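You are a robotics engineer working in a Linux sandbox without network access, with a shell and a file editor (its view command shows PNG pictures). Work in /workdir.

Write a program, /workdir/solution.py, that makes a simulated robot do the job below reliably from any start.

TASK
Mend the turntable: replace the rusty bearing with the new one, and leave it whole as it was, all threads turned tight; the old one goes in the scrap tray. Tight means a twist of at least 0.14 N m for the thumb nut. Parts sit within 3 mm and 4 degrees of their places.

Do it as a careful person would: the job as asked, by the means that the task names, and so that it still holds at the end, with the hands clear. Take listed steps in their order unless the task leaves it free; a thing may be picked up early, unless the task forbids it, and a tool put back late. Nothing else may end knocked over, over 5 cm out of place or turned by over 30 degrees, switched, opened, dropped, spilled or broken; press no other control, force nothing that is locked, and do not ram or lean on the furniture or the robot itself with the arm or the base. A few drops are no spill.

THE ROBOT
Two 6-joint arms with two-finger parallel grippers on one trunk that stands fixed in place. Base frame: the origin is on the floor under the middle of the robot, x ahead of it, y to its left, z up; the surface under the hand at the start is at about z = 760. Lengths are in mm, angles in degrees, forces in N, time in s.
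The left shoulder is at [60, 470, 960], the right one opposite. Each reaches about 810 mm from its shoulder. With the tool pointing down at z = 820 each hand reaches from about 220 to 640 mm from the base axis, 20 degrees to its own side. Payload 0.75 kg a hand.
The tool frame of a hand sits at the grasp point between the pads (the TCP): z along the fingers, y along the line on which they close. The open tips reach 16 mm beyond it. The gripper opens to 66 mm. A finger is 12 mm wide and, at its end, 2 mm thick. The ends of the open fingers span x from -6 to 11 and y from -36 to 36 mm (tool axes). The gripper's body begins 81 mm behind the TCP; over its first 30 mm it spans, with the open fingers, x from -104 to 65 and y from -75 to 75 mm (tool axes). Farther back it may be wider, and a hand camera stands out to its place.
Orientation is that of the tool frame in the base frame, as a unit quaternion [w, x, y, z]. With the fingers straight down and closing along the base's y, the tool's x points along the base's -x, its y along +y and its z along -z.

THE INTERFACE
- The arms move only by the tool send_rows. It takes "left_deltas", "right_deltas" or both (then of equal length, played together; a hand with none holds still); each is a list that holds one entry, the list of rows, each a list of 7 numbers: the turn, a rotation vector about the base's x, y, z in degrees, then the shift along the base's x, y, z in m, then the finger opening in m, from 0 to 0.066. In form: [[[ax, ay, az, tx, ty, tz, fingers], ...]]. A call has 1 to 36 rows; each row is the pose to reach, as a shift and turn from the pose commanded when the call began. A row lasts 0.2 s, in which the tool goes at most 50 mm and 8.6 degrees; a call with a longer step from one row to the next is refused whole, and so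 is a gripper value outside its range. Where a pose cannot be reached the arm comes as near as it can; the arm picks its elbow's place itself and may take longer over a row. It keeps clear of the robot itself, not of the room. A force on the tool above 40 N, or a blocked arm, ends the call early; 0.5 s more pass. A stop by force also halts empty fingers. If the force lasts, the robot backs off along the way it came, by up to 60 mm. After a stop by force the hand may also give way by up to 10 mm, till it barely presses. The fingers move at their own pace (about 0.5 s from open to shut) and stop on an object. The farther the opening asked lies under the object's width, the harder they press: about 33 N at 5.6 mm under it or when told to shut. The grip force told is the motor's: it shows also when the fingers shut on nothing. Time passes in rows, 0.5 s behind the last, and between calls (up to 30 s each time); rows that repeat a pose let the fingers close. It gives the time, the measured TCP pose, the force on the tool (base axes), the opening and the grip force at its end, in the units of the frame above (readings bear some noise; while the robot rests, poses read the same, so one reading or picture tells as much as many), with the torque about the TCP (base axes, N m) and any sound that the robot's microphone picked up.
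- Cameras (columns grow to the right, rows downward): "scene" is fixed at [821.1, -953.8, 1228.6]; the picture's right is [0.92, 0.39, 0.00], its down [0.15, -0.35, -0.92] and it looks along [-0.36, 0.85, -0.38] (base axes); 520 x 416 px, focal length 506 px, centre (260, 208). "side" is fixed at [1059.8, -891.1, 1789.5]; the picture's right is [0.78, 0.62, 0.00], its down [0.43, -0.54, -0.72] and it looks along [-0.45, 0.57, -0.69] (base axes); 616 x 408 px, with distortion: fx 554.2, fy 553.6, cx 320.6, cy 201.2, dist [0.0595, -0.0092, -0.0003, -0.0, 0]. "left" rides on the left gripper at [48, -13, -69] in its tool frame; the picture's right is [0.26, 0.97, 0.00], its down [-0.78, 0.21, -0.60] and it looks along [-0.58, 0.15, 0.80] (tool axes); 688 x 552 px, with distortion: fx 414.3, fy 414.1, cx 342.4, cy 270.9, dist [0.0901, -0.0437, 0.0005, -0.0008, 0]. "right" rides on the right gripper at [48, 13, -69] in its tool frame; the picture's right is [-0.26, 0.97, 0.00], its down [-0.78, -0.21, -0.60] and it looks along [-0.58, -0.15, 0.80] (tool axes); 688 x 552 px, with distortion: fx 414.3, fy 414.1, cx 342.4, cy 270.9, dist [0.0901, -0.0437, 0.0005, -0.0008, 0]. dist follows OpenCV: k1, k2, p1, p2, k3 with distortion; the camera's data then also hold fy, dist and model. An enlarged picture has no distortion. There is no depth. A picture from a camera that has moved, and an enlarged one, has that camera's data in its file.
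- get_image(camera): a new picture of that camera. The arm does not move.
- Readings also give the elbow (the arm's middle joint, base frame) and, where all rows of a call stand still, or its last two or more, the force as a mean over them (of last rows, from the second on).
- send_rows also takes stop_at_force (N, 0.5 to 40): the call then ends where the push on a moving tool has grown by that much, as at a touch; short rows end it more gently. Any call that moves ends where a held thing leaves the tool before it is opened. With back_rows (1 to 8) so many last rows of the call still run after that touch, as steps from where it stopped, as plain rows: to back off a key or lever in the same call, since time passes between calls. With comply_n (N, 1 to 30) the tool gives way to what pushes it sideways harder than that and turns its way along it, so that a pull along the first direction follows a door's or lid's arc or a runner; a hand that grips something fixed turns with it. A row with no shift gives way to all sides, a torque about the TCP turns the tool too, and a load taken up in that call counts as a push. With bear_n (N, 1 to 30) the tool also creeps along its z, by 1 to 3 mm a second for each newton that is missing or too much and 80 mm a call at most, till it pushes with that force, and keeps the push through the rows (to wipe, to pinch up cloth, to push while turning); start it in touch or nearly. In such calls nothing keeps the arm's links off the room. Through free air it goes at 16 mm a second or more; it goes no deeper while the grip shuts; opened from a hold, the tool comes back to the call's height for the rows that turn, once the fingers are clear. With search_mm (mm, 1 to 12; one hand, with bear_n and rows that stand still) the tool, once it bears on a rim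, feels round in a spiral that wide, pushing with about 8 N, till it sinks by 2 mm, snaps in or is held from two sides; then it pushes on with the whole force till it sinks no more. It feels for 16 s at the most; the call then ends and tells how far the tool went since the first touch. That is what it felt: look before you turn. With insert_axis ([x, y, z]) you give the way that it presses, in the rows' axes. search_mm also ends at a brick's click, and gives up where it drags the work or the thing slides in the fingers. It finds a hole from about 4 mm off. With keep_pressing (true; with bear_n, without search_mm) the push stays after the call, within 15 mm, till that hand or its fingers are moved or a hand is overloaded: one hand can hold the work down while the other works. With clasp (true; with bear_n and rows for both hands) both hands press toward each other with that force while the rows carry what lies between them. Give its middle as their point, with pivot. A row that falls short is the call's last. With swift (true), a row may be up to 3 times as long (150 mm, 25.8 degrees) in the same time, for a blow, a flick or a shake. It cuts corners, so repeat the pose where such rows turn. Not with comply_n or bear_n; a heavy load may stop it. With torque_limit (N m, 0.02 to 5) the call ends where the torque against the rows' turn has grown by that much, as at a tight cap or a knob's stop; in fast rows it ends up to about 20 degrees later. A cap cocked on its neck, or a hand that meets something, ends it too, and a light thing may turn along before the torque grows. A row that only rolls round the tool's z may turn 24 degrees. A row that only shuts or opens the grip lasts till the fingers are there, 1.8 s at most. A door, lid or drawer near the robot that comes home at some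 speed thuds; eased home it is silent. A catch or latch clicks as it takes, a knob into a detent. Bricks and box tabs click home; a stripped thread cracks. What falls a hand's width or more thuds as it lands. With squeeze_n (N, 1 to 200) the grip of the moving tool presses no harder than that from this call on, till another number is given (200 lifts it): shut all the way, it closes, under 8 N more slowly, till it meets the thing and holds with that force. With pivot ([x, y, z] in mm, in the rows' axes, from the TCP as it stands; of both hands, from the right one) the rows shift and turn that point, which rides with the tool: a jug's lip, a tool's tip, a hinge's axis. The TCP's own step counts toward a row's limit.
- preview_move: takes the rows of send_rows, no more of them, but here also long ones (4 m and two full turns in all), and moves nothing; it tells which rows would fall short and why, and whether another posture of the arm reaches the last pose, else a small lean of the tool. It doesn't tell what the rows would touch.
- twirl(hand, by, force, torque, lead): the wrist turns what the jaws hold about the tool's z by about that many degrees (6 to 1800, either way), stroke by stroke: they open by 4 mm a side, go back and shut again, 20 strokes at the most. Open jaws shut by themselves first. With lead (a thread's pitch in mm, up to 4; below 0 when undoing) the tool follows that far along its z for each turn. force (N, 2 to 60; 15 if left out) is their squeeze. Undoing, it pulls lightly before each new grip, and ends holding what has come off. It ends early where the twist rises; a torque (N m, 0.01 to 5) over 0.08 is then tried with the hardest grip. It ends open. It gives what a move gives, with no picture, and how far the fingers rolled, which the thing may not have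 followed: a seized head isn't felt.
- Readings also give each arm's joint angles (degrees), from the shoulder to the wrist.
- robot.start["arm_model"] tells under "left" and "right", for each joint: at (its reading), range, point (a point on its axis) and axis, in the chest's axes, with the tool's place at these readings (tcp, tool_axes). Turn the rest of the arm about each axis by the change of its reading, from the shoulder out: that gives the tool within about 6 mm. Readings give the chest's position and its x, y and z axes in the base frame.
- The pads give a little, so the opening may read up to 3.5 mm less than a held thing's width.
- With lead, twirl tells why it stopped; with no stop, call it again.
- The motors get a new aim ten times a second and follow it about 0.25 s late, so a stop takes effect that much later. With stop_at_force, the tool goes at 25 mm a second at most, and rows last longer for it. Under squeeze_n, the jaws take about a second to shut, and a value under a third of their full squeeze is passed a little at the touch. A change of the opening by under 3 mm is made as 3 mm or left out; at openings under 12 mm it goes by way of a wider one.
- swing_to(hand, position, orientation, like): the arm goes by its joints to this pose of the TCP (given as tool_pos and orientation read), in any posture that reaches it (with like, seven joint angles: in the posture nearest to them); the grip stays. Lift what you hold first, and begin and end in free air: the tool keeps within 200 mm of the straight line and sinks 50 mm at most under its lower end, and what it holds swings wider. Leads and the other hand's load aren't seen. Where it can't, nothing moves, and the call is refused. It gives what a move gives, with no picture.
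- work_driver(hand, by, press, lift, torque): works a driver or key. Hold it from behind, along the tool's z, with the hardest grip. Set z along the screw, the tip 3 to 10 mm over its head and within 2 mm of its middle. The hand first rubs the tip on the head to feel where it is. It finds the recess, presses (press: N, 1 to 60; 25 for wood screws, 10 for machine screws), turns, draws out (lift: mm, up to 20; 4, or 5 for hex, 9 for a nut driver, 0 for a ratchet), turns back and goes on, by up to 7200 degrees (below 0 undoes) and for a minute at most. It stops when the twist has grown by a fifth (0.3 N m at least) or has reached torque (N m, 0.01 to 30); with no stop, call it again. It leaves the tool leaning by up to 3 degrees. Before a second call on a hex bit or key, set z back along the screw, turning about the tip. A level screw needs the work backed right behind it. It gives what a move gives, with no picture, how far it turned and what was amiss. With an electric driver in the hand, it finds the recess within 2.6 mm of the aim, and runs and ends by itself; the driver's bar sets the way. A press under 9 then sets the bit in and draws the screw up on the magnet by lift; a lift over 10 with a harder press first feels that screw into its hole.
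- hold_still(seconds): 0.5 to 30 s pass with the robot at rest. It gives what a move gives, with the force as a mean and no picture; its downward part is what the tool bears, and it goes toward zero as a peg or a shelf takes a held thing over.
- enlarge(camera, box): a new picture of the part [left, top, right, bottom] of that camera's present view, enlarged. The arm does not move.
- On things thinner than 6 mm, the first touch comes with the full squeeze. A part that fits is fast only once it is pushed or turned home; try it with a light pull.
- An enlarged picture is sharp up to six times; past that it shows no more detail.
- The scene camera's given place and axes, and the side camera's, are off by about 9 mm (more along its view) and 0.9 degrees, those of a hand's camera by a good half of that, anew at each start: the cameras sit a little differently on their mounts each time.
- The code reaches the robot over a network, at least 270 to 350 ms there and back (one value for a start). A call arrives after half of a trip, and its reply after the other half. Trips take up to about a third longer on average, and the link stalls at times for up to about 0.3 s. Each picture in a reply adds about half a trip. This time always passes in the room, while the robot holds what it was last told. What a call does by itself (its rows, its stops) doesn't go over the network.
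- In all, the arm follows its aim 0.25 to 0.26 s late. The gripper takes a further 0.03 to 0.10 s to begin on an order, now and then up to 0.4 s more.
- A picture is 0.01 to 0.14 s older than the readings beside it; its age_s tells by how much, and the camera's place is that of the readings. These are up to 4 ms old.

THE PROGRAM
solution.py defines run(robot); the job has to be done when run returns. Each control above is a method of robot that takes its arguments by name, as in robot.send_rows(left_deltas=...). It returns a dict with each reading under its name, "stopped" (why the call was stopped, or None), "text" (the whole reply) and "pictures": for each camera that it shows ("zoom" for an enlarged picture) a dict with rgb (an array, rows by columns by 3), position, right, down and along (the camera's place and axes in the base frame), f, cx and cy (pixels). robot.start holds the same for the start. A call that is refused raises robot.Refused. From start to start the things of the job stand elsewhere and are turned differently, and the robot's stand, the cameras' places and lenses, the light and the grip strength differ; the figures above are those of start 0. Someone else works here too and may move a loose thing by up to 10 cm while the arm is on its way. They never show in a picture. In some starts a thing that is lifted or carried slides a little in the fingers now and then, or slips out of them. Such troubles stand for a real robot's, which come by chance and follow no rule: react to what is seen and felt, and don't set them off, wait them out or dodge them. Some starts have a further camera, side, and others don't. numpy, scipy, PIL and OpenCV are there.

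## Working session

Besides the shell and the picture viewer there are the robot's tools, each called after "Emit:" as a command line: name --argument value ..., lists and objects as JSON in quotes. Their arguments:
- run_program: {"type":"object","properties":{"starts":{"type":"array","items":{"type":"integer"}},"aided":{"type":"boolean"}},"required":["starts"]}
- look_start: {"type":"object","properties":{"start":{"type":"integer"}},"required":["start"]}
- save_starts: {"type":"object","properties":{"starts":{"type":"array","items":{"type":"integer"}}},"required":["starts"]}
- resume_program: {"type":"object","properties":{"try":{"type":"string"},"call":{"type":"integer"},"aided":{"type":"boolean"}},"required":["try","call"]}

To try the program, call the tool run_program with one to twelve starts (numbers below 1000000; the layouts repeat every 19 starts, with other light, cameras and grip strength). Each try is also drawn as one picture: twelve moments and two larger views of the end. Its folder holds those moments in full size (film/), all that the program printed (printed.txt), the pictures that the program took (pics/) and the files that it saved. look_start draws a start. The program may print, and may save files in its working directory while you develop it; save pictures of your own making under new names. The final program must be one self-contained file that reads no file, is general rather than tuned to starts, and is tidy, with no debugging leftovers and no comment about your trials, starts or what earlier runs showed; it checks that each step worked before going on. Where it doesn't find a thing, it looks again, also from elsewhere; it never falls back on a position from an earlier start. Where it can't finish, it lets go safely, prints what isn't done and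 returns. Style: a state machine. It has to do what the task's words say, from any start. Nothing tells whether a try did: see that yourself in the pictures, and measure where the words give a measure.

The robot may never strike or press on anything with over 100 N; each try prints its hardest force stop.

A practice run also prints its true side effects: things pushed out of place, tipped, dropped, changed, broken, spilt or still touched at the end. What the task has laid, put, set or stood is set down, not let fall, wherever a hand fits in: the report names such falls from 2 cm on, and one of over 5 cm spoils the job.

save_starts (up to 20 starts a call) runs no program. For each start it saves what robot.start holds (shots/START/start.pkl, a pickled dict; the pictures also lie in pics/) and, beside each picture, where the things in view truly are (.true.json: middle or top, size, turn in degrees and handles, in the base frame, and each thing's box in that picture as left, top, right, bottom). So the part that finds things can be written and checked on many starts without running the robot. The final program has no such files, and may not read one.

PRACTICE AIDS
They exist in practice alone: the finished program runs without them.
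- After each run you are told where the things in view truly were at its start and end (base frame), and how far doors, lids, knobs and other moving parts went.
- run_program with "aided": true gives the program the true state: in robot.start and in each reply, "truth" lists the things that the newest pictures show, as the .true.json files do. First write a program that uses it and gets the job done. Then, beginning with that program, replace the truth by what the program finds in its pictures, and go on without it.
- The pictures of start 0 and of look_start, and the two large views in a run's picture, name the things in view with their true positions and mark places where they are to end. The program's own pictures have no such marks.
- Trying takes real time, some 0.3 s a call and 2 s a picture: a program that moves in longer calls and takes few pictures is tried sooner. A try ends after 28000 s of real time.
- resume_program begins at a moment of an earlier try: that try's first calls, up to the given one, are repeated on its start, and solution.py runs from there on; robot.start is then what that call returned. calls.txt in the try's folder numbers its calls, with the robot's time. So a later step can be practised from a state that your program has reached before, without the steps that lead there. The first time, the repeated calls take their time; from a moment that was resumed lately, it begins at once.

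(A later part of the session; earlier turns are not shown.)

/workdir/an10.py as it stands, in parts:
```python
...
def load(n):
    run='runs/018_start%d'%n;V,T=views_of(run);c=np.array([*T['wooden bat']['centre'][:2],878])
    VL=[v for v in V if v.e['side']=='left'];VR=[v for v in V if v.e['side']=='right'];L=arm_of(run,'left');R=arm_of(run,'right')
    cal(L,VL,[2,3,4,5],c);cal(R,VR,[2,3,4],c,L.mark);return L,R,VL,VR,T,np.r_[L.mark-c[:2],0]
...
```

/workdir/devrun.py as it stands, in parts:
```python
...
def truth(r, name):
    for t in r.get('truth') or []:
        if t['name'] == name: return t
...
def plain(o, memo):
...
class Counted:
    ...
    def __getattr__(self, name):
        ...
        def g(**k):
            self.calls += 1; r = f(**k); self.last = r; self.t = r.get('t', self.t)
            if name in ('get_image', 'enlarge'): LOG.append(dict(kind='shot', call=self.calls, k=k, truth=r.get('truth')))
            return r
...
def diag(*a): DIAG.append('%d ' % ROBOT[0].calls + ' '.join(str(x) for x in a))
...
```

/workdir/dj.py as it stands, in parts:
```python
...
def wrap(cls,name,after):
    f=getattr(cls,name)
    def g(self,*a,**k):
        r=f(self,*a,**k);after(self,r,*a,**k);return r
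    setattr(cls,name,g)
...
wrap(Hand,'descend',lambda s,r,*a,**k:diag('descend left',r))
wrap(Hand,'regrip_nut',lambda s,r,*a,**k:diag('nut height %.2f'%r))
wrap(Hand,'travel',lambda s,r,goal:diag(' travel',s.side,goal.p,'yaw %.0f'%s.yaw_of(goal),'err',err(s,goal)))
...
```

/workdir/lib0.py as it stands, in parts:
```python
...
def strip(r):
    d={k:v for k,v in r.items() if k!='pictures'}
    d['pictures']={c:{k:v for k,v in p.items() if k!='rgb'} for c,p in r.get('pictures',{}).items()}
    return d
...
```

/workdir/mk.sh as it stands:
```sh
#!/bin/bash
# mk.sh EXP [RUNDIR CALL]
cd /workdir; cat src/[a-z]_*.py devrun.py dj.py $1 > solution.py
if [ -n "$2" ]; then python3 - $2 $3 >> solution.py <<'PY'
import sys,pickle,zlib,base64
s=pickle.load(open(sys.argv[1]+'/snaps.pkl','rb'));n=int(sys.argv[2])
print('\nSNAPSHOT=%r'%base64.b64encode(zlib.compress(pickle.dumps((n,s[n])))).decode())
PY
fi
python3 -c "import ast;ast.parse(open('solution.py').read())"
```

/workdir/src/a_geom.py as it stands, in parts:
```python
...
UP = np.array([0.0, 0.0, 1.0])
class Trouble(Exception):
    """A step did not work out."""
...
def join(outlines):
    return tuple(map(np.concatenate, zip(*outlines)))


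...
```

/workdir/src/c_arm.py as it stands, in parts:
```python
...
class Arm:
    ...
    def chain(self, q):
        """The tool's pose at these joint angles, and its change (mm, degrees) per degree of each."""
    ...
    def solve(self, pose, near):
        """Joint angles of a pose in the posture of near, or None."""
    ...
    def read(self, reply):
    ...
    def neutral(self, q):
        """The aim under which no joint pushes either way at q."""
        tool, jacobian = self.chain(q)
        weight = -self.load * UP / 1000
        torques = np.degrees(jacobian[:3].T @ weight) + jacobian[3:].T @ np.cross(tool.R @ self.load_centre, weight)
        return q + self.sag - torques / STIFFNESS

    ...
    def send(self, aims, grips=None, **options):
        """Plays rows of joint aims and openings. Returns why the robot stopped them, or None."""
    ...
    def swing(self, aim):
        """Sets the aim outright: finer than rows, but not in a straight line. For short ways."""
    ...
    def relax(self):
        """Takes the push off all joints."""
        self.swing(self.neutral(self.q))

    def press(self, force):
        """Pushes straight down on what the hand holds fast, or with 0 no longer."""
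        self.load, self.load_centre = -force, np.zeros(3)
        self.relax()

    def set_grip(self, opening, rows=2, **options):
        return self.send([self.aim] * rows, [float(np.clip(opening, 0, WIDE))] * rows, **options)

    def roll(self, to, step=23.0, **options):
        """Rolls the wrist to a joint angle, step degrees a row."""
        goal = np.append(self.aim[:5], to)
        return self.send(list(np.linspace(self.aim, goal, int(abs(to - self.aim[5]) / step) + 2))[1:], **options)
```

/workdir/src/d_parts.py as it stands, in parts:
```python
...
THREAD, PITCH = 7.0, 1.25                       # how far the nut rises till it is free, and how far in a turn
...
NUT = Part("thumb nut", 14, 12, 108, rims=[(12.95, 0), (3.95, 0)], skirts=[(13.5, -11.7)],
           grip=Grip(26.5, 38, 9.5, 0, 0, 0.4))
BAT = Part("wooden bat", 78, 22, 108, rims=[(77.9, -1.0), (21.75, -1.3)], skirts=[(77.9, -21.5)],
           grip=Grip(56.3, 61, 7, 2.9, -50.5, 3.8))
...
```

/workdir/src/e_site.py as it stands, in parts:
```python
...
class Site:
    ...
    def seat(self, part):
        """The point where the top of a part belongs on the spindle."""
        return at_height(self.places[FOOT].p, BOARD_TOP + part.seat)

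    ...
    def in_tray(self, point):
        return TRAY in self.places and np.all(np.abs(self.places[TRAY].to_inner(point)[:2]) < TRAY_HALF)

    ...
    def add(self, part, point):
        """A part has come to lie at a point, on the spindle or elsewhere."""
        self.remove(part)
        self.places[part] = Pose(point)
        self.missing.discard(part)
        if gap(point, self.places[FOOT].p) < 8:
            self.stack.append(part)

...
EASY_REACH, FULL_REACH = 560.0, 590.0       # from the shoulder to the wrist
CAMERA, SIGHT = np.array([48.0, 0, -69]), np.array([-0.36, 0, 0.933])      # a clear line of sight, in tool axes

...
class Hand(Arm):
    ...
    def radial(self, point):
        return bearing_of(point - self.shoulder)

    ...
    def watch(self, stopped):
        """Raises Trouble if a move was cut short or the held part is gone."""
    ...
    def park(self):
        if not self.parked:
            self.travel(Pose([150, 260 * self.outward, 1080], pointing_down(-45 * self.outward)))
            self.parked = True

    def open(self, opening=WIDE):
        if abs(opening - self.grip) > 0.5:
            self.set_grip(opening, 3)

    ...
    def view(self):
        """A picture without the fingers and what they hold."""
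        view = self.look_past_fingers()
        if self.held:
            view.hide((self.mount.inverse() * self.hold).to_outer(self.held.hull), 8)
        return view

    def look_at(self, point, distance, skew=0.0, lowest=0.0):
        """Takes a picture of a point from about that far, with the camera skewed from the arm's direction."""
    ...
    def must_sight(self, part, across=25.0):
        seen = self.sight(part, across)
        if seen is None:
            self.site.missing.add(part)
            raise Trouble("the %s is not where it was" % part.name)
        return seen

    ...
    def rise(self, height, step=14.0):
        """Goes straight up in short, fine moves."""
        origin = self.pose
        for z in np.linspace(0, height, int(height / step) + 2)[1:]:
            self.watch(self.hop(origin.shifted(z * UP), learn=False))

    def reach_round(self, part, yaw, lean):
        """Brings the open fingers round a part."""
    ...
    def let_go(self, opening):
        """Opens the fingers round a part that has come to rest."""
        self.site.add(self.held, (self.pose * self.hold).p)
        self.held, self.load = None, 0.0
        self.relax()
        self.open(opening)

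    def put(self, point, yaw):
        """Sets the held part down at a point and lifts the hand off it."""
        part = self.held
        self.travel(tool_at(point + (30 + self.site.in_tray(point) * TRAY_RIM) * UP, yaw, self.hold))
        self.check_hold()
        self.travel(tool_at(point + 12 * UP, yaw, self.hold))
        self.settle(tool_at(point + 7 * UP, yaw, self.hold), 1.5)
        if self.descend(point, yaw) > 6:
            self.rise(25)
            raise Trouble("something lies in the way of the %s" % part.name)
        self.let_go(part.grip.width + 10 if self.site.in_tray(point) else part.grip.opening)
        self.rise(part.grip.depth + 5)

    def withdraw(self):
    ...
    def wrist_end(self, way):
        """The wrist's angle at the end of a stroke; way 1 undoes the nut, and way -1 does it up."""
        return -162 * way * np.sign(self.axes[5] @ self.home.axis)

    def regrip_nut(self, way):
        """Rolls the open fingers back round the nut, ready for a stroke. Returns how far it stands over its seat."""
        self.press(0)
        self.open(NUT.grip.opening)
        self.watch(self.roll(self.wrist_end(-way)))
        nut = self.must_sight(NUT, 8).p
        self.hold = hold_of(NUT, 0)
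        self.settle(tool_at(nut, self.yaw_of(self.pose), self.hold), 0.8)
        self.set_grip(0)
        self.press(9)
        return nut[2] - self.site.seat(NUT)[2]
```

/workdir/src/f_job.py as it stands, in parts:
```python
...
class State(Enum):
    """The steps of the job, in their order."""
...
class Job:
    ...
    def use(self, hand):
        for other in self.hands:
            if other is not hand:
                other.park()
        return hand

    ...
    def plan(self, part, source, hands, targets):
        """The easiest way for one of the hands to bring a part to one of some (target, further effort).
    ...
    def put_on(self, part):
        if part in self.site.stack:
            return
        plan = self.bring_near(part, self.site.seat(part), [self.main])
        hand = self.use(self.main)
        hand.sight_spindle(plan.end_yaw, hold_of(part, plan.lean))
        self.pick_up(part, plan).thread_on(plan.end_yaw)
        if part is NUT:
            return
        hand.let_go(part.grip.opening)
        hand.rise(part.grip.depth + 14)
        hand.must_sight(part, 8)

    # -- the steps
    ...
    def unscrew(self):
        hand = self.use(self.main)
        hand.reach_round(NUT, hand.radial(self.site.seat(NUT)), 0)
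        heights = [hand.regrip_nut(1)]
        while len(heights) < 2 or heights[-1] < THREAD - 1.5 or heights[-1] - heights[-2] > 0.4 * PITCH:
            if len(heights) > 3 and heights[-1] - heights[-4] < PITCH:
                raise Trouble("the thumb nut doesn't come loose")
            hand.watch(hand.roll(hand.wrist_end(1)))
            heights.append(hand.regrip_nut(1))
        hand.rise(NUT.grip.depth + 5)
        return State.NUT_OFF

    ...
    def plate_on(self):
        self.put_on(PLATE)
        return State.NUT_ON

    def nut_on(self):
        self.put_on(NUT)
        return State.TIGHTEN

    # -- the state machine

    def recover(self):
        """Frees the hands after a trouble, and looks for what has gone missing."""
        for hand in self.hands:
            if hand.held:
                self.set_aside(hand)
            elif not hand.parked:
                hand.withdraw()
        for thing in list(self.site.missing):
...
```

```bash
cd /workdir
python3 - <<'EOF'
s=open('src/c_arm.py').read()
i=s.index('    def press(');j=s.index('    def set_grip(')
s=s[:i]+s[j:]
i=s.index('    def roll(')
s=s[:i]+'''    def roll(self, to, step=23.0, sink=0.0, **options):
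        """Rolls the wrist to a joint angle, step degrees a row, while the tool sinks by so many mm."""
        goal = self.aim + np.linalg.solve(self.chain(self.aim)[1], np.append(-sink * UP, np.zeros(3)))
        goal[5] = to
        return self.send(list(np.linspace(self.aim, goal, int(abs(to - self.aim[5]) / step) + 2))[1:], **options)
'''
open('src/c_arm.py','w').write(s)
s=open('src/e_site.py').read()
s=s.replace("        self.press(0)\n","        self.relax()\n").replace("        self.press(9)\n","")
s=s.replace('''        """Rolls the open fingers back round the nut, ready for a stroke. Returns how far it stands over its seat."""''','''        """Takes a new grip on the nut, ready for a stroke. Returns how far it stands over its seat."""''')
s+='''
    def wring(self):
        """Does the gripped nut up by small steps till it is tight or the fingers slip. Returns the greatest twist."""
        end, most = self.wrist_end(-1), 0.0
        for _ in range(16):
            self.watch(self.swing(np.append(self.neutral(self.q)[:5], self.q[5] + 4 * np.sign(end))))
            most = max(most, self.moment[2] - WRIST_DRAG)
            if most > GOOD_TWIST or self.moment[2] - WRIST_DRAG < most - 0.08 or self.q[5] / end > 1.04:
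                break
        return most

    def release(self, part):
        """Takes the fingers off a part and checks that it is where it was left."""
        self.let_go(part.grip.width + 10 if self.site.in_tray((self.pose * self.hold).p) else part.grip.opening)
        self.rise(part.grip.depth + 14)
        return self.must_sight(part, 10)
'''
s=s.replace('''        self.site.add(self.held, (self.pose * self.hold).p)
        self.held, self.load = None, 0.0
        self.relax()
''','''        if self.held:
            self.site.add(self.held, (self.pose * self.hold).p)
        self.held, self.load = None, 0.0
        self.relax()
''')
s=s.replace('''        self.let_go(part.grip.width + 10 if self.site.in_tray(point) else part.grip.opening)
        self.rise(part.grip.depth + 5)
''','''        self.release(part)
''')
s=s.replace("CAMERA, SIGHT =","WRIST_DRAG = 0.05                           # the share of a twist's reading that is the wrist's own, N m\nLEAST_TWIST, GOOD_TWIST = 0.17, 0.23        # on the nut, N m; it must have 0.14\nCAMERA, SIGHT =")
open('src/e_site.py','w').write(s)
s=open('src/f_job.py').read()
s=s.replace('''        if part is NUT:
            return
        hand.let_go(part.grip.opening)
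        hand.rise(part.grip.depth + 14)
        hand.must_sight(part, 8)
''','''        if part is NUT:
            hand.watch(hand.roll(hand.wrist_end(-1), 12) if plan.lean == 0 else None)
        hand.release(part)
''')
s=s.replace('''        hand.rise(NUT.grip.depth + 5)
        return State.NUT_OFF''','''        hand.release(NUT)
        return State.NUT_OFF''')
s=s.replace('''    # -- the state machine
''','''    def tighten(self):
        hand = self.use(self.main)
        hand.reach_round(NUT, hand.radial(self.site.seat(NUT)), 0)
        heights, twist = [], 0.0
        while twist < LEAST_TWIST or heights[-1] > 2.2:
            heights.append(hand.regrip_nut(-1))
            if len(heights) > 4 and heights[-5] - heights[-1] < PITCH / 2:
                raise Trouble("the thumb nut doesn't turn home")
            step, limit = (6, 0.08) if heights[-1] < 2.2 else (18, 0.2)
            if hand.roll(hand.wrist_end(-1), step, 2 * PITCH, torque_limit=limit) or hand.moment[2] > 0.15:
                twist = hand.wring()
        hand.release(NUT)
        return State.BAT_ON

    def bat_on(self):
        self.put_on(BAT)
        return State.CHECK

    def check(self):
        for hand in self.hands:
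            hand.park()
        return State.DONE

    # -- the state machine
''')
open('src/f_job.py','w').write(s)
EOF
cat >> dj.py <<'EOF'
wrap(Hand,'wring',lambda s,r:diag('wring %.2f'%r))
def d_roll(s,r,to,*a,**k): diag('  roll',a,'J6 %.1f lead %.2f'%(s.q[5],s.aim[5]-s.q[5]),'M',s.moment,'Fz',s.reply[s.side+'_contact_force'][2],r)
wrap(Arm,'roll',d_roll)
def d_nut(s,r,*a):
    t=[truth(ROBOT[0].shot,n) or {} for n in ('thumb nut','turntable foot')];diag('   foot',t[1].get('centre'),t[1].get('yaw'),'nut yaw',t[0].get('yaw'),'w',s.opening,'gf',s.grip_force)
wrap(Hand,'regrip_nut',d_nut)
EOF
sed -i "s/if name in ('get_image', 'enlarge'): LOG/if name in ('get_image', 'enlarge'): self.shot = r; LOG/" devrun.py
cat > e14.py <<'EOF'
def main(robot):
    J=STATE.get('J') or Job(robot);STATE['J']=J;marks=[]
    while J.state is not State.DONE and J.failures<4:
        SNAPS[robot.calls]=plain(STATE,{});marks.append('%s@%d'%(J.state.name,robot.calls));diag('=====',J.state.name);J.step()
    diag(*marks);print(J.state.name)
EOF
./mk.sh e14.py
```

```text
(no output)
```

Emit:
run_program --starts '[0,1,3,4]' --aided true

```text
start 0: the program ran to its end; ended at 740 s after 524 calls; force stops 0; side effects: none; picture: runs/025_start0/film.png
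truly, at the start (base frame, mm): turntable foot middle [419.0, 77.0, 824.0], turned -111.0 degrees; new bearing middle [366.0, -64.0, 776.0], turned -105.0 degrees; turntable plate middle [419.0, 77.0, 843.0], turned -111.0 degrees; wooden bat middle [419.0, 77.0, 867.0], turned -111.0 degrees; thumb nut middle [419.0, 77.0, 872.0], turned -111.0 degrees; rusty bearing middle [419.0, 77.0, 816.0], turned -111.0 degrees; whirler scrap top [462.0, -91.0, 774.0], turned -92.0 degrees; scrap tray middle [462.0, -91.0, 783.0], turned -92.0 degrees; repair board middle [410.0, 136.0, 778.0], turned -92.0 degrees; turntable leaflet middle [379.0, -419.0, 893.0], turned -88.0 degrees
truly, at the end (base frame, mm): turntable foot middle [419.0, 77.0, 824.0], turned -108.0 degrees; new bearing middle [419.0, 77.0, 816.0], turned -130.0 degrees; turntable plate middle [418.0, 78.0, 843.0], turned -109.0 degrees; wooden bat middle [417.0, 78.0, 867.0], turned -111.0 degrees; thumb nut middle [419.0, 77.0, 872.0], turned -25.0 degrees; rusty bearing middle [460.0, -92.0, 780.0], turned -139.0 degrees; whirler scrap top [463.0, -90.0, 774.0], turned -92.0 degrees; turntable leaflet middle [379.0, -419.0, 893.0], turned -88.0 degrees; repair board middle [410.0, 136.0, 778.0], turned -92.0 degrees
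DONE

start 1: the program ran to its end; ended at 762 s after 505 calls; force stops 0; side effects: none; picture: runs/025_start1/film.png
truly, at the start (base frame, mm): turntable foot middle [386.0, 135.0, 824.0], turned -58.0 degrees; new bearing middle [362.0, -49.0, 776.0], turned 17.0 degrees; turntable plate middle [386.0, 135.0, 843.0], turned -58.0 degrees; wooden bat middle [386.0, 135.0, 867.0], turned -58.0 degrees; thumb nut middle [386.0, 135.0, 872.0], turned -58.0 degrees; whirler scrap top [466.0, -79.0, 774.0], turned -89.0 degrees; repair board middle [404.0, 145.0, 778.0], turned -89.0 degrees; scrap tray middle [466.0, -79.0, 783.0], turned -89.0 degrees; phone middle [659.0, 383.0, 765.0], turned -126.0 degrees; painted plate middle [699.0, 83.0, 771.0], turned -90.0 degrees
truly, at the end (base frame, mm): turntable foot middle [383.0, 136.0, 824.0], turned -61.0 degrees; new bearing middle [383.0, 135.0, 816.0], turned -16.0 degrees; turntable plate middle [383.0, 135.0, 843.0], turned -62.0 degrees; wooden bat middle [383.0, 135.0, 867.0], turned -57.0 degrees; thumb nut middle [383.0, 136.0, 872.0], turned 16.0 degrees; rusty bearing middle [467.0, -78.0, 780.0], turned -57.0 degrees; whirler scrap top [467.0, -79.0, 774.0], turned -89.0 degrees; turntable leaflet middle [357.0, -445.0, 893.0], turned -90.0 degrees; repair board middle [404.0, 145.0, 778.0], turned -89.0 degrees
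DONE

start 3: the program ran to its end; ended at 762 s after 534 calls; force stops 0; side effects: none; picture: runs/025_start3/film.png
truly, at the start (base frame, mm): turntable foot middle [356.0, 59.0, 824.0], turned -69.0 degrees; new bearing middle [314.0, -217.0, 776.0], turned -10.0 degrees; turntable plate middle [356.0, 59.0, 843.0], turned -69.0 degrees; wooden bat middle [356.0, 59.0, 867.0], turned -69.0 degrees; thumb nut middle [356.0, 59.0, 872.0], turned -69.0 degrees; rusty bearing middle [356.0, 59.0, 816.0], turned -69.0 degrees; whirler scrap top [412.0, -198.0, 774.0], turned -91.0 degrees; scrap tray middle [412.0, -198.0, 783.0], turned -91.0 degrees; repair board middle [354.0, 28.0, 778.0], turned -91.0 degrees; phone middle [609.0, 233.0, 765.0], turned -126.0 degrees; turntable leaflet middle [351.0, -530.0, 893.0], turned -93.0 degrees; painted plate middle [649.0, -68.0, 771.0], turned -90.0 degrees
truly, at the end (base frame, mm): turntable foot middle [353.0, 60.0, 824.0], turned -76.0 degrees; new bearing middle [354.0, 59.0, 816.0], turned -32.0 degrees; turntable plate middle [353.0, 60.0, 843.0], turned -76.0 degrees; wooden bat middle [354.0, 60.0, 867.0], turned -69.0 degrees; thumb nut middle [353.0, 60.0, 872.0], turned -66.0 degrees; rusty bearing middle [411.0, -197.0, 780.0], turned -57.0 degrees; whirler scrap top [412.0, -198.0, 774.0], turned -91.0 degrees; turntable leaflet middle [351.0, -530.0, 893.0], turned -93.0 degrees; scrap tray middle [412.0, -198.0, 783.0], turned -91.0 degrees; repair board middle [354.0, 28.0, 778.0], turned -91.0 degrees
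Trouble while trying to put the thumb nut back: the thumb nut is not where it was
DONE

start 4: the program ran to its end; ended at 672 s after 482 calls; force stops 0; side effects: none; picture: runs/025_start4/film.png
truly, at the start (base frame, mm): turntable foot middle [310.0, 62.0, 824.0], turned -96.0 degrees; new bearing middle [445.0, 38.0, 776.0], turned -150.0 degrees; turntable plate middle [310.0, 62.0, 843.0], turned -96.0 degrees; wooden bat middle [310.0, 62.0, 867.0], turned -96.0 degrees; thumb nut middle [310.0, 62.0, 872.0], turned -96.0 degrees; rusty bearing middle [310.0, 62.0, 816.0], turned -96.0 degrees; whirler scrap top [330.0, -118.0, 774.0], turned 1.0 degrees; scrap tray middle [330.0, -118.0, 783.0], turned 1.0 degrees; repair board middle [364.0, 123.0, 778.0], turned -92.0 degrees; phone middle [609.0, 333.0, 765.0], turned -126.0 degrees; painted plate middle [649.0, 32.0, 771.0], turned -90.0 degrees; turntable leaflet middle [317.0, -464.0, 893.0], turned -90.0 degrees; braided cord middle [633.0, -310.0, 766.0]; palette middle [749.0, 192.0, 766.0], turned -52.0 degrees
truly, at the end (base frame, mm): turntable foot middle [309.0, 63.0, 824.0], turned -126.0 degrees; new bearing middle [309.0, 62.0, 816.0], turned -179.0 degrees; turntable plate middle [309.0, 62.0, 843.0], turned -126.0 degrees; wooden bat middle [310.0, 62.0, 867.0], turned -96.0 degrees; thumb nut middle [309.0, 63.0, 872.0], turned -62.0 degrees; rusty bearing middle [325.0, -119.0, 780.0], turned -98.0 degrees; whirler scrap top [330.0, -118.0, 774.0], turned 1.0 degrees; turntable leaflet middle [317.0, -464.0, 893.0], turned -90.0 degrees; scrap tray middle [330.0, -118.0, 783.0], turned 1.0 degrees; repair board middle [364.0, 123.0, 778.0], turned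 -92.0 degrees
DONE
```

```bash
cd /workdir; cp -r src tmp/src_025
cat > tg.py <<'EOF'
# tg.py RUN : nut strokes and wring swings
import sys,pickle,re,numpy as np
for run in sys.argv[1:]:
    D=open('runs/%s/diag.txt'%run).read().splitlines();L=pickle.load(open('runs/%s/log.pkl'%run,'rb'));print('##',run)
    state='';ev=[]
    for l in D:
        c=int(l.split()[0])
        if '=====' in l: state=l.split()[-1];continue
        if state in('UNSCREW','TIGHTEN'):
            if 'nut height' in l: ev.append((c,state[0]+' h'+l.split()[-1]))
            if '   foot' in l: ev.append((c,re.sub(r'\.0|, 82\d\.0|nut yaw|foot|\s+',' ',l.split(' ',1)[1].split(' w ')[0]).replace('  ',' ')+' w'+l.split(' w ')[1]))
            if ' roll (' in l and 'roll ()' not in l: ev.append((c,'J6 '+l.split('J6 ')[1].split(' lead')[0]+' Mz '+l.split('M [')[1].split(']')[0].split()[-1]+(' STOP' if 'stopped' in l else '')))
            if 'wring' in l:
                c0=max(e[0] for e in ev);ev.append((c,'WRING '+' '.join('%.0f:%.2f'%(e['q'][5],e['r']['left_moment'][2]) for e in L if e['kind']=='swing' and c0<e['call']<=c)))
    out=''
    for c,e in ev: out+=('\n%d '%c if e[1:3]==' h' else ' | ')+e
    print('\n'.join(l for k,l in enumerate(out.strip().splitlines()) if ' T h' in l or k in(0,1,8)))
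EOF
python3 tg.py 025_start0 025_start1 025_start3 025_start4
```

```text
## 025_start0
100 U h1.55 |   [419 , 77 ] -111  -111  w26.8 gf 33.5
106 U h2.51 |   [419 , 77 ] -109  -148  w27.0 gf 33.5
167 U h8.69 |   [419 , 77 ] -109  -50  w26.4 gf 32.9
430 T h6.81 |   [419 , 76 ] -109  153  w26.8 gf 32.6 | J6 -161.2 Mz -0.02
439 T h5.69 |   [419 , 76 ] -109  -170  w26.2 gf 32.8 | J6 -161.3 Mz 0.08
449 T h4.46 |   [419 , 77 ] -108  -132  w26.4 gf 33.1 | J6 -161.2 Mz 0.03
455 T h3.53 |   [419 , 77 ] -108  -97  w27.0 gf 32.9 | J6 -161.3 Mz 0.05
462 T h2.15 |   [419 , 77 ] -108  -61  w27.0 gf 32.6 | J6 -161.8 Mz 0.06
470 T h1.25 |   [419 , 77 ] -108  -24  w26.6 gf 33.1 | J6 -161.2 Mz 0.06
478 T h0.18 |   [419 , 77 ] -108  14  w26.2 gf 33.3 | J6 133.6 Mz -0.12 STOP | WRING 130:0.20 127:0.23 124:0.22 122:0.29
## 025_start1
92 U h0.32 |   [386 , 135 ] -58  -58  w27.1 gf 30.4
98 U h1.11 |   [386 , 135 ] -58  -106  w26.7 gf 31.0
146 U h7.53 |   [386 , 135 ] -58  -2  w26.7 gf 31.2
412 T h6.44 |   [386 , 134 ] -58  -143  w26.4 gf 31.0 | J6 -161.3 Mz 0.
426 T h5.64 |   [385 , 135 ] -59  -104  w26.4 gf 31.1 | J6 -161.4 Mz 0.07
433 T h4.09 |   [385 , 135 ] -59  -68  w26.7 gf 30.8 | J6 -161.3 Mz 0.08
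439 T h2.95 |   [385 , 135 ] -58  -31  w27.1 gf 30.6 | J6 -161.5 Mz 0.03
447 T h2.11 |   [385 , 135 ] -58  6  w26.7 gf 30.7 | J6 -161.6 Mz 0.05
455 T h0.82 |   [385 , 135 ] -58  45  w26.1 gf 31.5 | J6 -161.3 Mz 0.08
462 T h0.04 |   [383 , 136 ] -61  81  w26.7 gf 31.3 | J6 103.7 Mz -0.14 STOP | WRING 101:0.26 98:0.29
## 025_start3
93 U h0.42 |   [356 , 59 ] -69  -69  w26.8 gf 33.2
101 U h1.94 |   [356 , 59 ] -69  -116  w26.7 gf 33.6
147 U h8.15 |   [356 , 59 ] -69  -13  w26.3 gf 33.4
447 T h6.66 |   [356 , 59 ] -69  130  w26.5 gf 33.1 | J6 -161.2 Mz 0.07
453 T h5.40 |   [355 , 59 ] -70  165  w26.9 gf 32.8 | J6 -161.1 Mz 0.06
462 T h4.52 |   [355 , 59 ] -70  -158  w26.9 gf 32.8 | J6 -161.3 Mz 0.03
469 T h3.22 |   [354 , 59 ] -75  -121  w26.5 gf 33.2 | J6 -161.3 Mz 0.01
475 T h2.30 |   [354 , 59 ] -75  -83  w26.3 gf 32.5 | J6 -161.1 Mz 0.09
481 T h1.14 |   [353 , 59 ] -76  -48  w26.7 gf 33.2 | J6 -161.4 Mz 0.08
488 T h0.19 |   [353 , 60 ] -76  -12  w26.9 gf 33.5 | J6 118.9 Mz -0.12 STOP | WRING 116:0.16 113:0.22 110:0.25 107:0.31
## 025_start4
105 U h0.54 |   [310 , 62 ] -96  -96  w26.9 gf 33.2
112 U h2.16 |   [310 , 62 ] -96  -132  w26.9 gf 33.1
162 U h8.44 |   [308 , 62 ] -98  -34  w26.9 gf 32.8
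392 T h6.90 |   [308 , 62 ] -98  166  w26.9 gf 33.1 | J6 -161.4 Mz 0.01
400 T h5.74 |   [309 , 62 ] -98  -157  w26.2 gf 33.1 | J6 -161.2 Mz -0.01
407 T h5.08 |   [309 , 61 ] -100  -117  w26.2 gf 32.5 | J6 -161.3 Mz 0.01
413 T h3.78 |   [310 , 61 ] -100  -80  w26.9 gf 33.1 | J6 -161.4 Mz 0.09
421 T h2.51 |   [309 , 61 ] -100  -44  w26.9 gf 33.0 | J6 -161.1 Mz 0.05
428 T h1.27 |   [309 , 63 ] -126  -6  w26.6 gf 32.9 | J6 -161.5 Mz 0.04
435 T h0.46 |   [309 , 63 ] -126  32  w26.2 gf 33.1 | J6 78.1 Mz -0.21 STOP | WRING 76:0.25 73:0.27 70:0.22 68:0.30
```

```bash
cd /workdir && wc -l src/*.py *.py | tail -50 && cat mk.sh && cat src/a_geom.py src/b_view.py
```

```text
   124 src/a_geom.py
   130 src/b_view.py
   279 src/c_arm.py
   200 src/d_parts.py
   411 src/e_site.py
   313 src/f_job.py
    35 an1.py
    24 an10.py
     8 an11.py
    19 an12.py
    46 an2.py
    26 an3.py
    11 an4.py
    12 an5.py
    33 an6.py
     5 an7.py
    20 an8.py
    30 an9.py
    83 ba.py
    36 dev.py
    82 devrun.py
    35 dj.py
    20 e1.py
    48 e10.py
    16 e11.py
    39 e12.py
    36 e13.py
     5 e14.py
    16 e15.py
    17 e2.py
    21 e3.py
    19 e4.py
    19 e5.py
    17 e6.py
    38 e7.py
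    51 e8.py
    28 e9.py
     8 eh.py
    27 kin.py
    53 lib0.py
    15 mont.py
     6 pc.py
  1579 solution.py
    10 tab.py
    17 tg.py
  4067 total
#!/bin/bash
# mk.sh EXP [RUNDIR CALL]
cd /workdir; cat src/[a-z]_*.py devrun.py dj.py $1 > solution.py
if [ -n "$2" ]; then python3 - $2 $3 >> solution.py <<'PY'
import sys,pickle,zlib,base64
s=pickle.load(open(sys.argv[1]+'/snaps.pkl','rb'));n=int(sys.argv[2])
print('\nSNAPSHOT=%r'%base64.b64encode(zlib.compress(pickle.dumps((n,s[n])))).decode())
PY
fi
python3 -c "import ast;ast.parse(open('solution.py').read())"
from collections import namedtuple
from enum import Enum

import cv2
import numpy as np
from scipy.spatial import cKDTree
from scipy.spatial.transform import Rotation

UP = np.array([0.0, 0.0, 1.0])


class Trouble(Exception):
    """A step did not work out."""


# ---------------------------------------------------------------- geometry

def turn(vector):
    """Rotation matrix of a rotation vector in degrees."""
    return cv2.Rodrigues(np.radians(np.asarray(vector, float)))[0]


def turn_vector(matrix):
    return Rotation.from_matrix(matrix).as_rotvec(degrees=True)


def unit(vector):
    return vector / np.linalg.norm(vector, axis=-1, keepdims=True)


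def heading(degrees):
    return np.array([np.cos(np.radians(degrees)), np.sin(np.radians(degrees)), 0.0])


def bearing_of(vector):
    return np.degrees(np.arctan2(vector[1], vector[0]))


def wrapped(degrees):
    return (degrees + 180) % 360 - 180


def angle_between(a, b):
    return np.degrees(np.arccos(np.clip(unit(a) @ unit(b), -1, 1)))


def turn_onto(a, b):
    """The smallest rotation that takes direction a to direction b."""
    axis = np.cross(a, b)
    return turn(axis / max(np.linalg.norm(axis), 1e-12) * angle_between(a, b))


def at_height(point, z):
    return np.array([point[0], point[1], z], float)


def gap(a, b):
    """Horizontal distance of two points."""
    return float(np.hypot(a[0] - b[0], a[1] - b[1]))


def distance_to_rod(points, a, b):
    """How near the points come to the stretch from a to b."""
    share = np.clip((points - a) @ (b - a) / ((b - a) @ (b - a)), 0, 1)
    return np.linalg.norm(points - a - share[:, None] * (b - a), axis=1).min(initial=np.inf)


def pointing_down(yaw, lean=0.0):
    """Tool axes with the fingers down and the camera looking towards yaw; lean tips the fingers that way."""
    return turn([0, 0, yaw]) @ turn([0, -lean, 0]) @ np.diag([-1.0, 1.0, -1.0])


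def lattice(*ranges):
    return np.stack(np.meshgrid(*ranges), -1).reshape(-1, len(ranges))


def line(a, b, count):
    """An outline (points, tangents) along a straight edge."""
    return a + (np.arange(count)[:, None] + 0.5) / count * (b - a), np.tile(unit(b - a), (count, 1))


def arc(radius, z, count, middle=0.0, half=180.0):
    angles = np.radians(middle + half * ((2 * np.arange(count) + 1) / count - 1))
    x, y = np.cos(angles), np.sin(angles)
    return np.stack([radius * x, radius * y, np.full(count, z)], 1), np.stack([-y, x, 0 * x], 1)


def join(outlines):
    return tuple(map(np.concatenate, zip(*outlines)))


def rectangle(middle, half, spacing):
    """The outline of a level rectangle, with points about so many mm apart."""
    corners = middle + np.array([[-1, -1, 0], [1, -1, 0], [1, 1, 0], [-1, 1, 0]]) * [*half, 0]
    return join([line(a, b, int(np.linalg.norm(b - a) / spacing) + 1) for a, b in zip(corners, np.roll(corners, 1, 0))])


class Pose:
    """A rigid frame: origin p and axes R (columns)."""

    def __init__(self, p, R=np.eye(3)):
        self.p, self.R = np.array(p, float), np.array(R, float)

    def __mul__(self, other):
        return Pose(self.to_outer(other.p), self.R @ other.R)

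    def inverse(self):
        return Pose(-self.p @ self.R, self.R.T)

    def to_outer(self, points):
        return points @ self.R.T + self.p

    def to_inner(self, points):
        return (points - self.p) @ self.R

    def shifted(self, offset):
        return Pose(self.p + offset, self.R)

    def towards(self, other, share):
        return Pose(self.p + share * (other.p - self.p), turn(share * turn_vector(other.R @ self.R.T)) @ self.R)

    @property
    def axis(self):
        return self.R[:, 2]


# ---------------------------------------------------------------- pictures

class View:
    """One picture with its lens. Points are given in the camera's own frame."""

    def __init__(self, picture):
        self.rgb = np.asarray(picture["rgb"], np.float32)
        self.height, self.width = self.rgb.shape[:2]
        self.focal = np.array([picture["f"], picture.get("fy", picture["f"])], float)
        self.centre = np.array([picture["cx"], picture["cy"]], float) - 0.5
        self.dist = np.array(picture.get("dist", np.zeros(5)), float)
        axes = np.array([picture["right"], picture["down"], picture["along"]], float).T
        self.stated = self.pose = Pose(picture["position"], Rotation.from_matrix(axes).as_matrix())
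        self.tone = cv2.GaussianBlur(100 * np.log(self.rgb + 25), (0, 0), 0.8)
        self.hidden = np.zeros((self.height, self.width), np.uint8)
        self.fields = {}

    def pixels(self, points):
        xy = np.clip(points[..., :2] / np.maximum(points[..., 2:], 1.0), -3, 3)
        k1, k2, p1, p2, k3 = self.dist
        x, y = xy[..., 0], xy[..., 1]
        r2 = np.minimum(x * x + y * y, 1.5)
        gain = 1 + r2 * (k1 + r2 * (k2 + r2 * k3))
        bent = np.stack([x * gain + 2 * p1 * x * y + p2 * (r2 + 2 * x * x),
                         y * gain + p1 * (r2 + 2 * y * y) + 2 * p2 * x * y], -1)
        return bent * self.focal + self.centre

    def project(self, points):
        """Pixels of points in the base frame."""
        return self.pixels(self.pose.to_inner(np.asarray(points, float)))

    def on_level(self, pixel, z):
        """The point at height z that is seen at a pixel."""
        lens = np.array([[self.focal[0], 0, self.centre[0]], [0, self.focal[1], self.centre[1]], [0, 0, 1]])
        xy = cv2.undistortPoints(np.array(pixel, float).reshape(1, 1, 2), lens, self.dist).ravel()
        ray = self.pose.R @ np.append(xy, 1)
        return self.pose.p + ray * (z - self.pose.p[2]) / min(ray[2], -1e-3)

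    @staticmethod
    def sample(image, pixels, mode=cv2.INTER_LINEAR, outside=0):
        flat = np.asarray(pixels, np.float32).reshape(-1, 2)
        grid = np.pad(flat, ((0, -len(flat) % 1024), (0, 0))).reshape(-1, 1024, 2)
        found = cv2.remap(image, grid, None, mode, borderValue=outside)
        return found.reshape(-1, *image.shape[2:])[:len(flat)].reshape(pixels.shape[:-1] + image.shape[2:])

    def shows(self, pixels, margin=4):
        inside = np.all((pixels > margin) & (pixels < np.array([self.width, self.height]) - 1 - margin), -1)
        return inside & (self.sample(self.hidden, pixels, cv2.INTER_NEAREST) == 0)

    def hide(self, points, margin=4):
        """Leaves the hull of some points out of all searches."""
        points = points[points[:, 2] > 3]
        if len(points) > 2:
            hull = cv2.convexHull(np.round(self.pixels(points)).astype(np.int32))
            cv2.fillConvexPoly(self.hidden, hull, 1)
            cv2.polylines(self.hidden, [hull], True, 1, 2 * margin)
            self.fields = {}

    def edge_field(self, blur):
        """The direction of edges as a doubled angle, of length 1 on a clear edge."""
        if blur not in self.fields:
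            dx = cv2.Sobel(self.tone, cv2.CV_32F, 1, 0, scale=1 / 8)
            dy = cv2.Sobel(self.tone, cv2.CV_32F, 0, 1, scale=1 / 8)
            xx, yy, xy = (dx * dx).sum(2), (dy * dy).sum(2), (dx * dy).sum(2)
            field = np.dstack([xx - yy, 2 * xy]) / (xx + yy + 16)[..., None] * (self.hidden == 0)[..., None]
            self.fields[blur] = cv2.GaussianBlur(field, (0, 0), blur)
        return self.fields[blur]

    def outline(self, points, tangents):
        pixels = self.pixels(points)
        along = self.pixels(points + 0.1 * tangents) - pixels + 1e-9
        return pixels, unit(np.stack([-along[..., 1], along[..., 0]], -1))

    def agreement(self, points, tangents, blur):
        """How well the picture's edges run along each of many candidate outlines."""
        pixels, normal = self.outline(points, tangents)
        field = self.sample(self.edge_field(blur), pixels)
        nx, ny = normal[..., 0], normal[..., 1]
        return (field[..., 0] * (nx * nx - ny * ny) + field[..., 1] * 2 * nx * ny).mean(-1)

    def edges_near(self, pixels, normal, reach):
        """Offsets along each normal of the three strongest edges, and their strengths."""
        steps = np.arange(-reach - 1.5, reach + 1.51, 0.5)
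        line = pixels[:, None] + steps[:, None] * normal[:, None]
        side = np.stack([normal[:, 1], -normal[:, 0]], -1)[:, None]
        profile = sum(self.sample(self.tone, line + k * side) for k in (-3, -1.5, 0, 1.5, 3)) / 5
        level = np.exp(profile / 100)
        slope = np.linalg.norm(level[:, 4:] - level[:, :-4], axis=2) / 2
        left, mid, right = slope[:, :-2], slope[:, 1:-1], slope[:, 2:]
        offset = steps[3:-3] + 0.25 * (left - right) / np.minimum(left - 2 * mid + right, -1e-6)
        strength = 100 * mid / level[:, 3:-3].mean(2)
        strength *= (mid > left) & (mid >= right) & self.shows(line[:, 3:-3])
        best = np.argsort(-strength, 1)[:, :3]
        return np.take_along_axis(offset, best, 1), np.take_along_axis(strength, best, 1)


Fit = namedtuple("Fit", "x support visible")


def fit_outlines(sights, guess, spread, reaches, prior=None):
    """Fits x so that in each (view, shape) the outline shape(x) -> (points, tangents) lies on edges.

    x is held to the prior within its spread. support is the share of the visible outline that found an edge.
    """
    x = np.array(guess, float)
    prior = x.copy() if prior is None else prior
    stiffness = np.diag(1 / np.square(np.asarray(spread, float)))
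    for reach in reaches:
        parts = []
        for view, shape in sights:
            pixels, normal = view.outline(*shape(x))
            slopes = np.stack([((view.pixels(shape(x + step)[0]) - pixels) * normal).sum(1) / 0.01
                               for step in 0.01 * np.eye(len(x))], 1)
            parts.append((slopes, view.shows(pixels), *view.edges_near(pixels, normal, reach)))
        slopes, visible, offset, strength = map(np.concatenate, zip(*parts))
        trust = strength ** 2 / (strength ** 2 + 16) * (strength > 1.5) * visible[:, None]
        trust *= np.sqrt(strength / (strength[:, :1] + 1e-6))
        change = np.zeros(len(x))
        for scale in np.geomspace(0.6 * reach, max(0.6, 0.2 * reach), 6):
            miss = offset - (slopes @ change)[:, None]
            weight = trust / (1 + (miss / scale) ** 2) ** 2
            pick = np.arange(len(miss)), weight.argmax(1)
            miss, weight = miss[pick], weight[pick]
            change += np.linalg.solve(slopes.T @ (weight[:, None] * slopes) + stiffness,
                                      slopes.T @ (weight * miss) + stiffness @ (prior - x - change))
        x += change
    on_edge = (np.abs(miss) < 1.2) & (trust[pick] > 0.15)
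    return Fit(x, on_edge.sum() / max(visible.sum(), 1), visible.mean())
```

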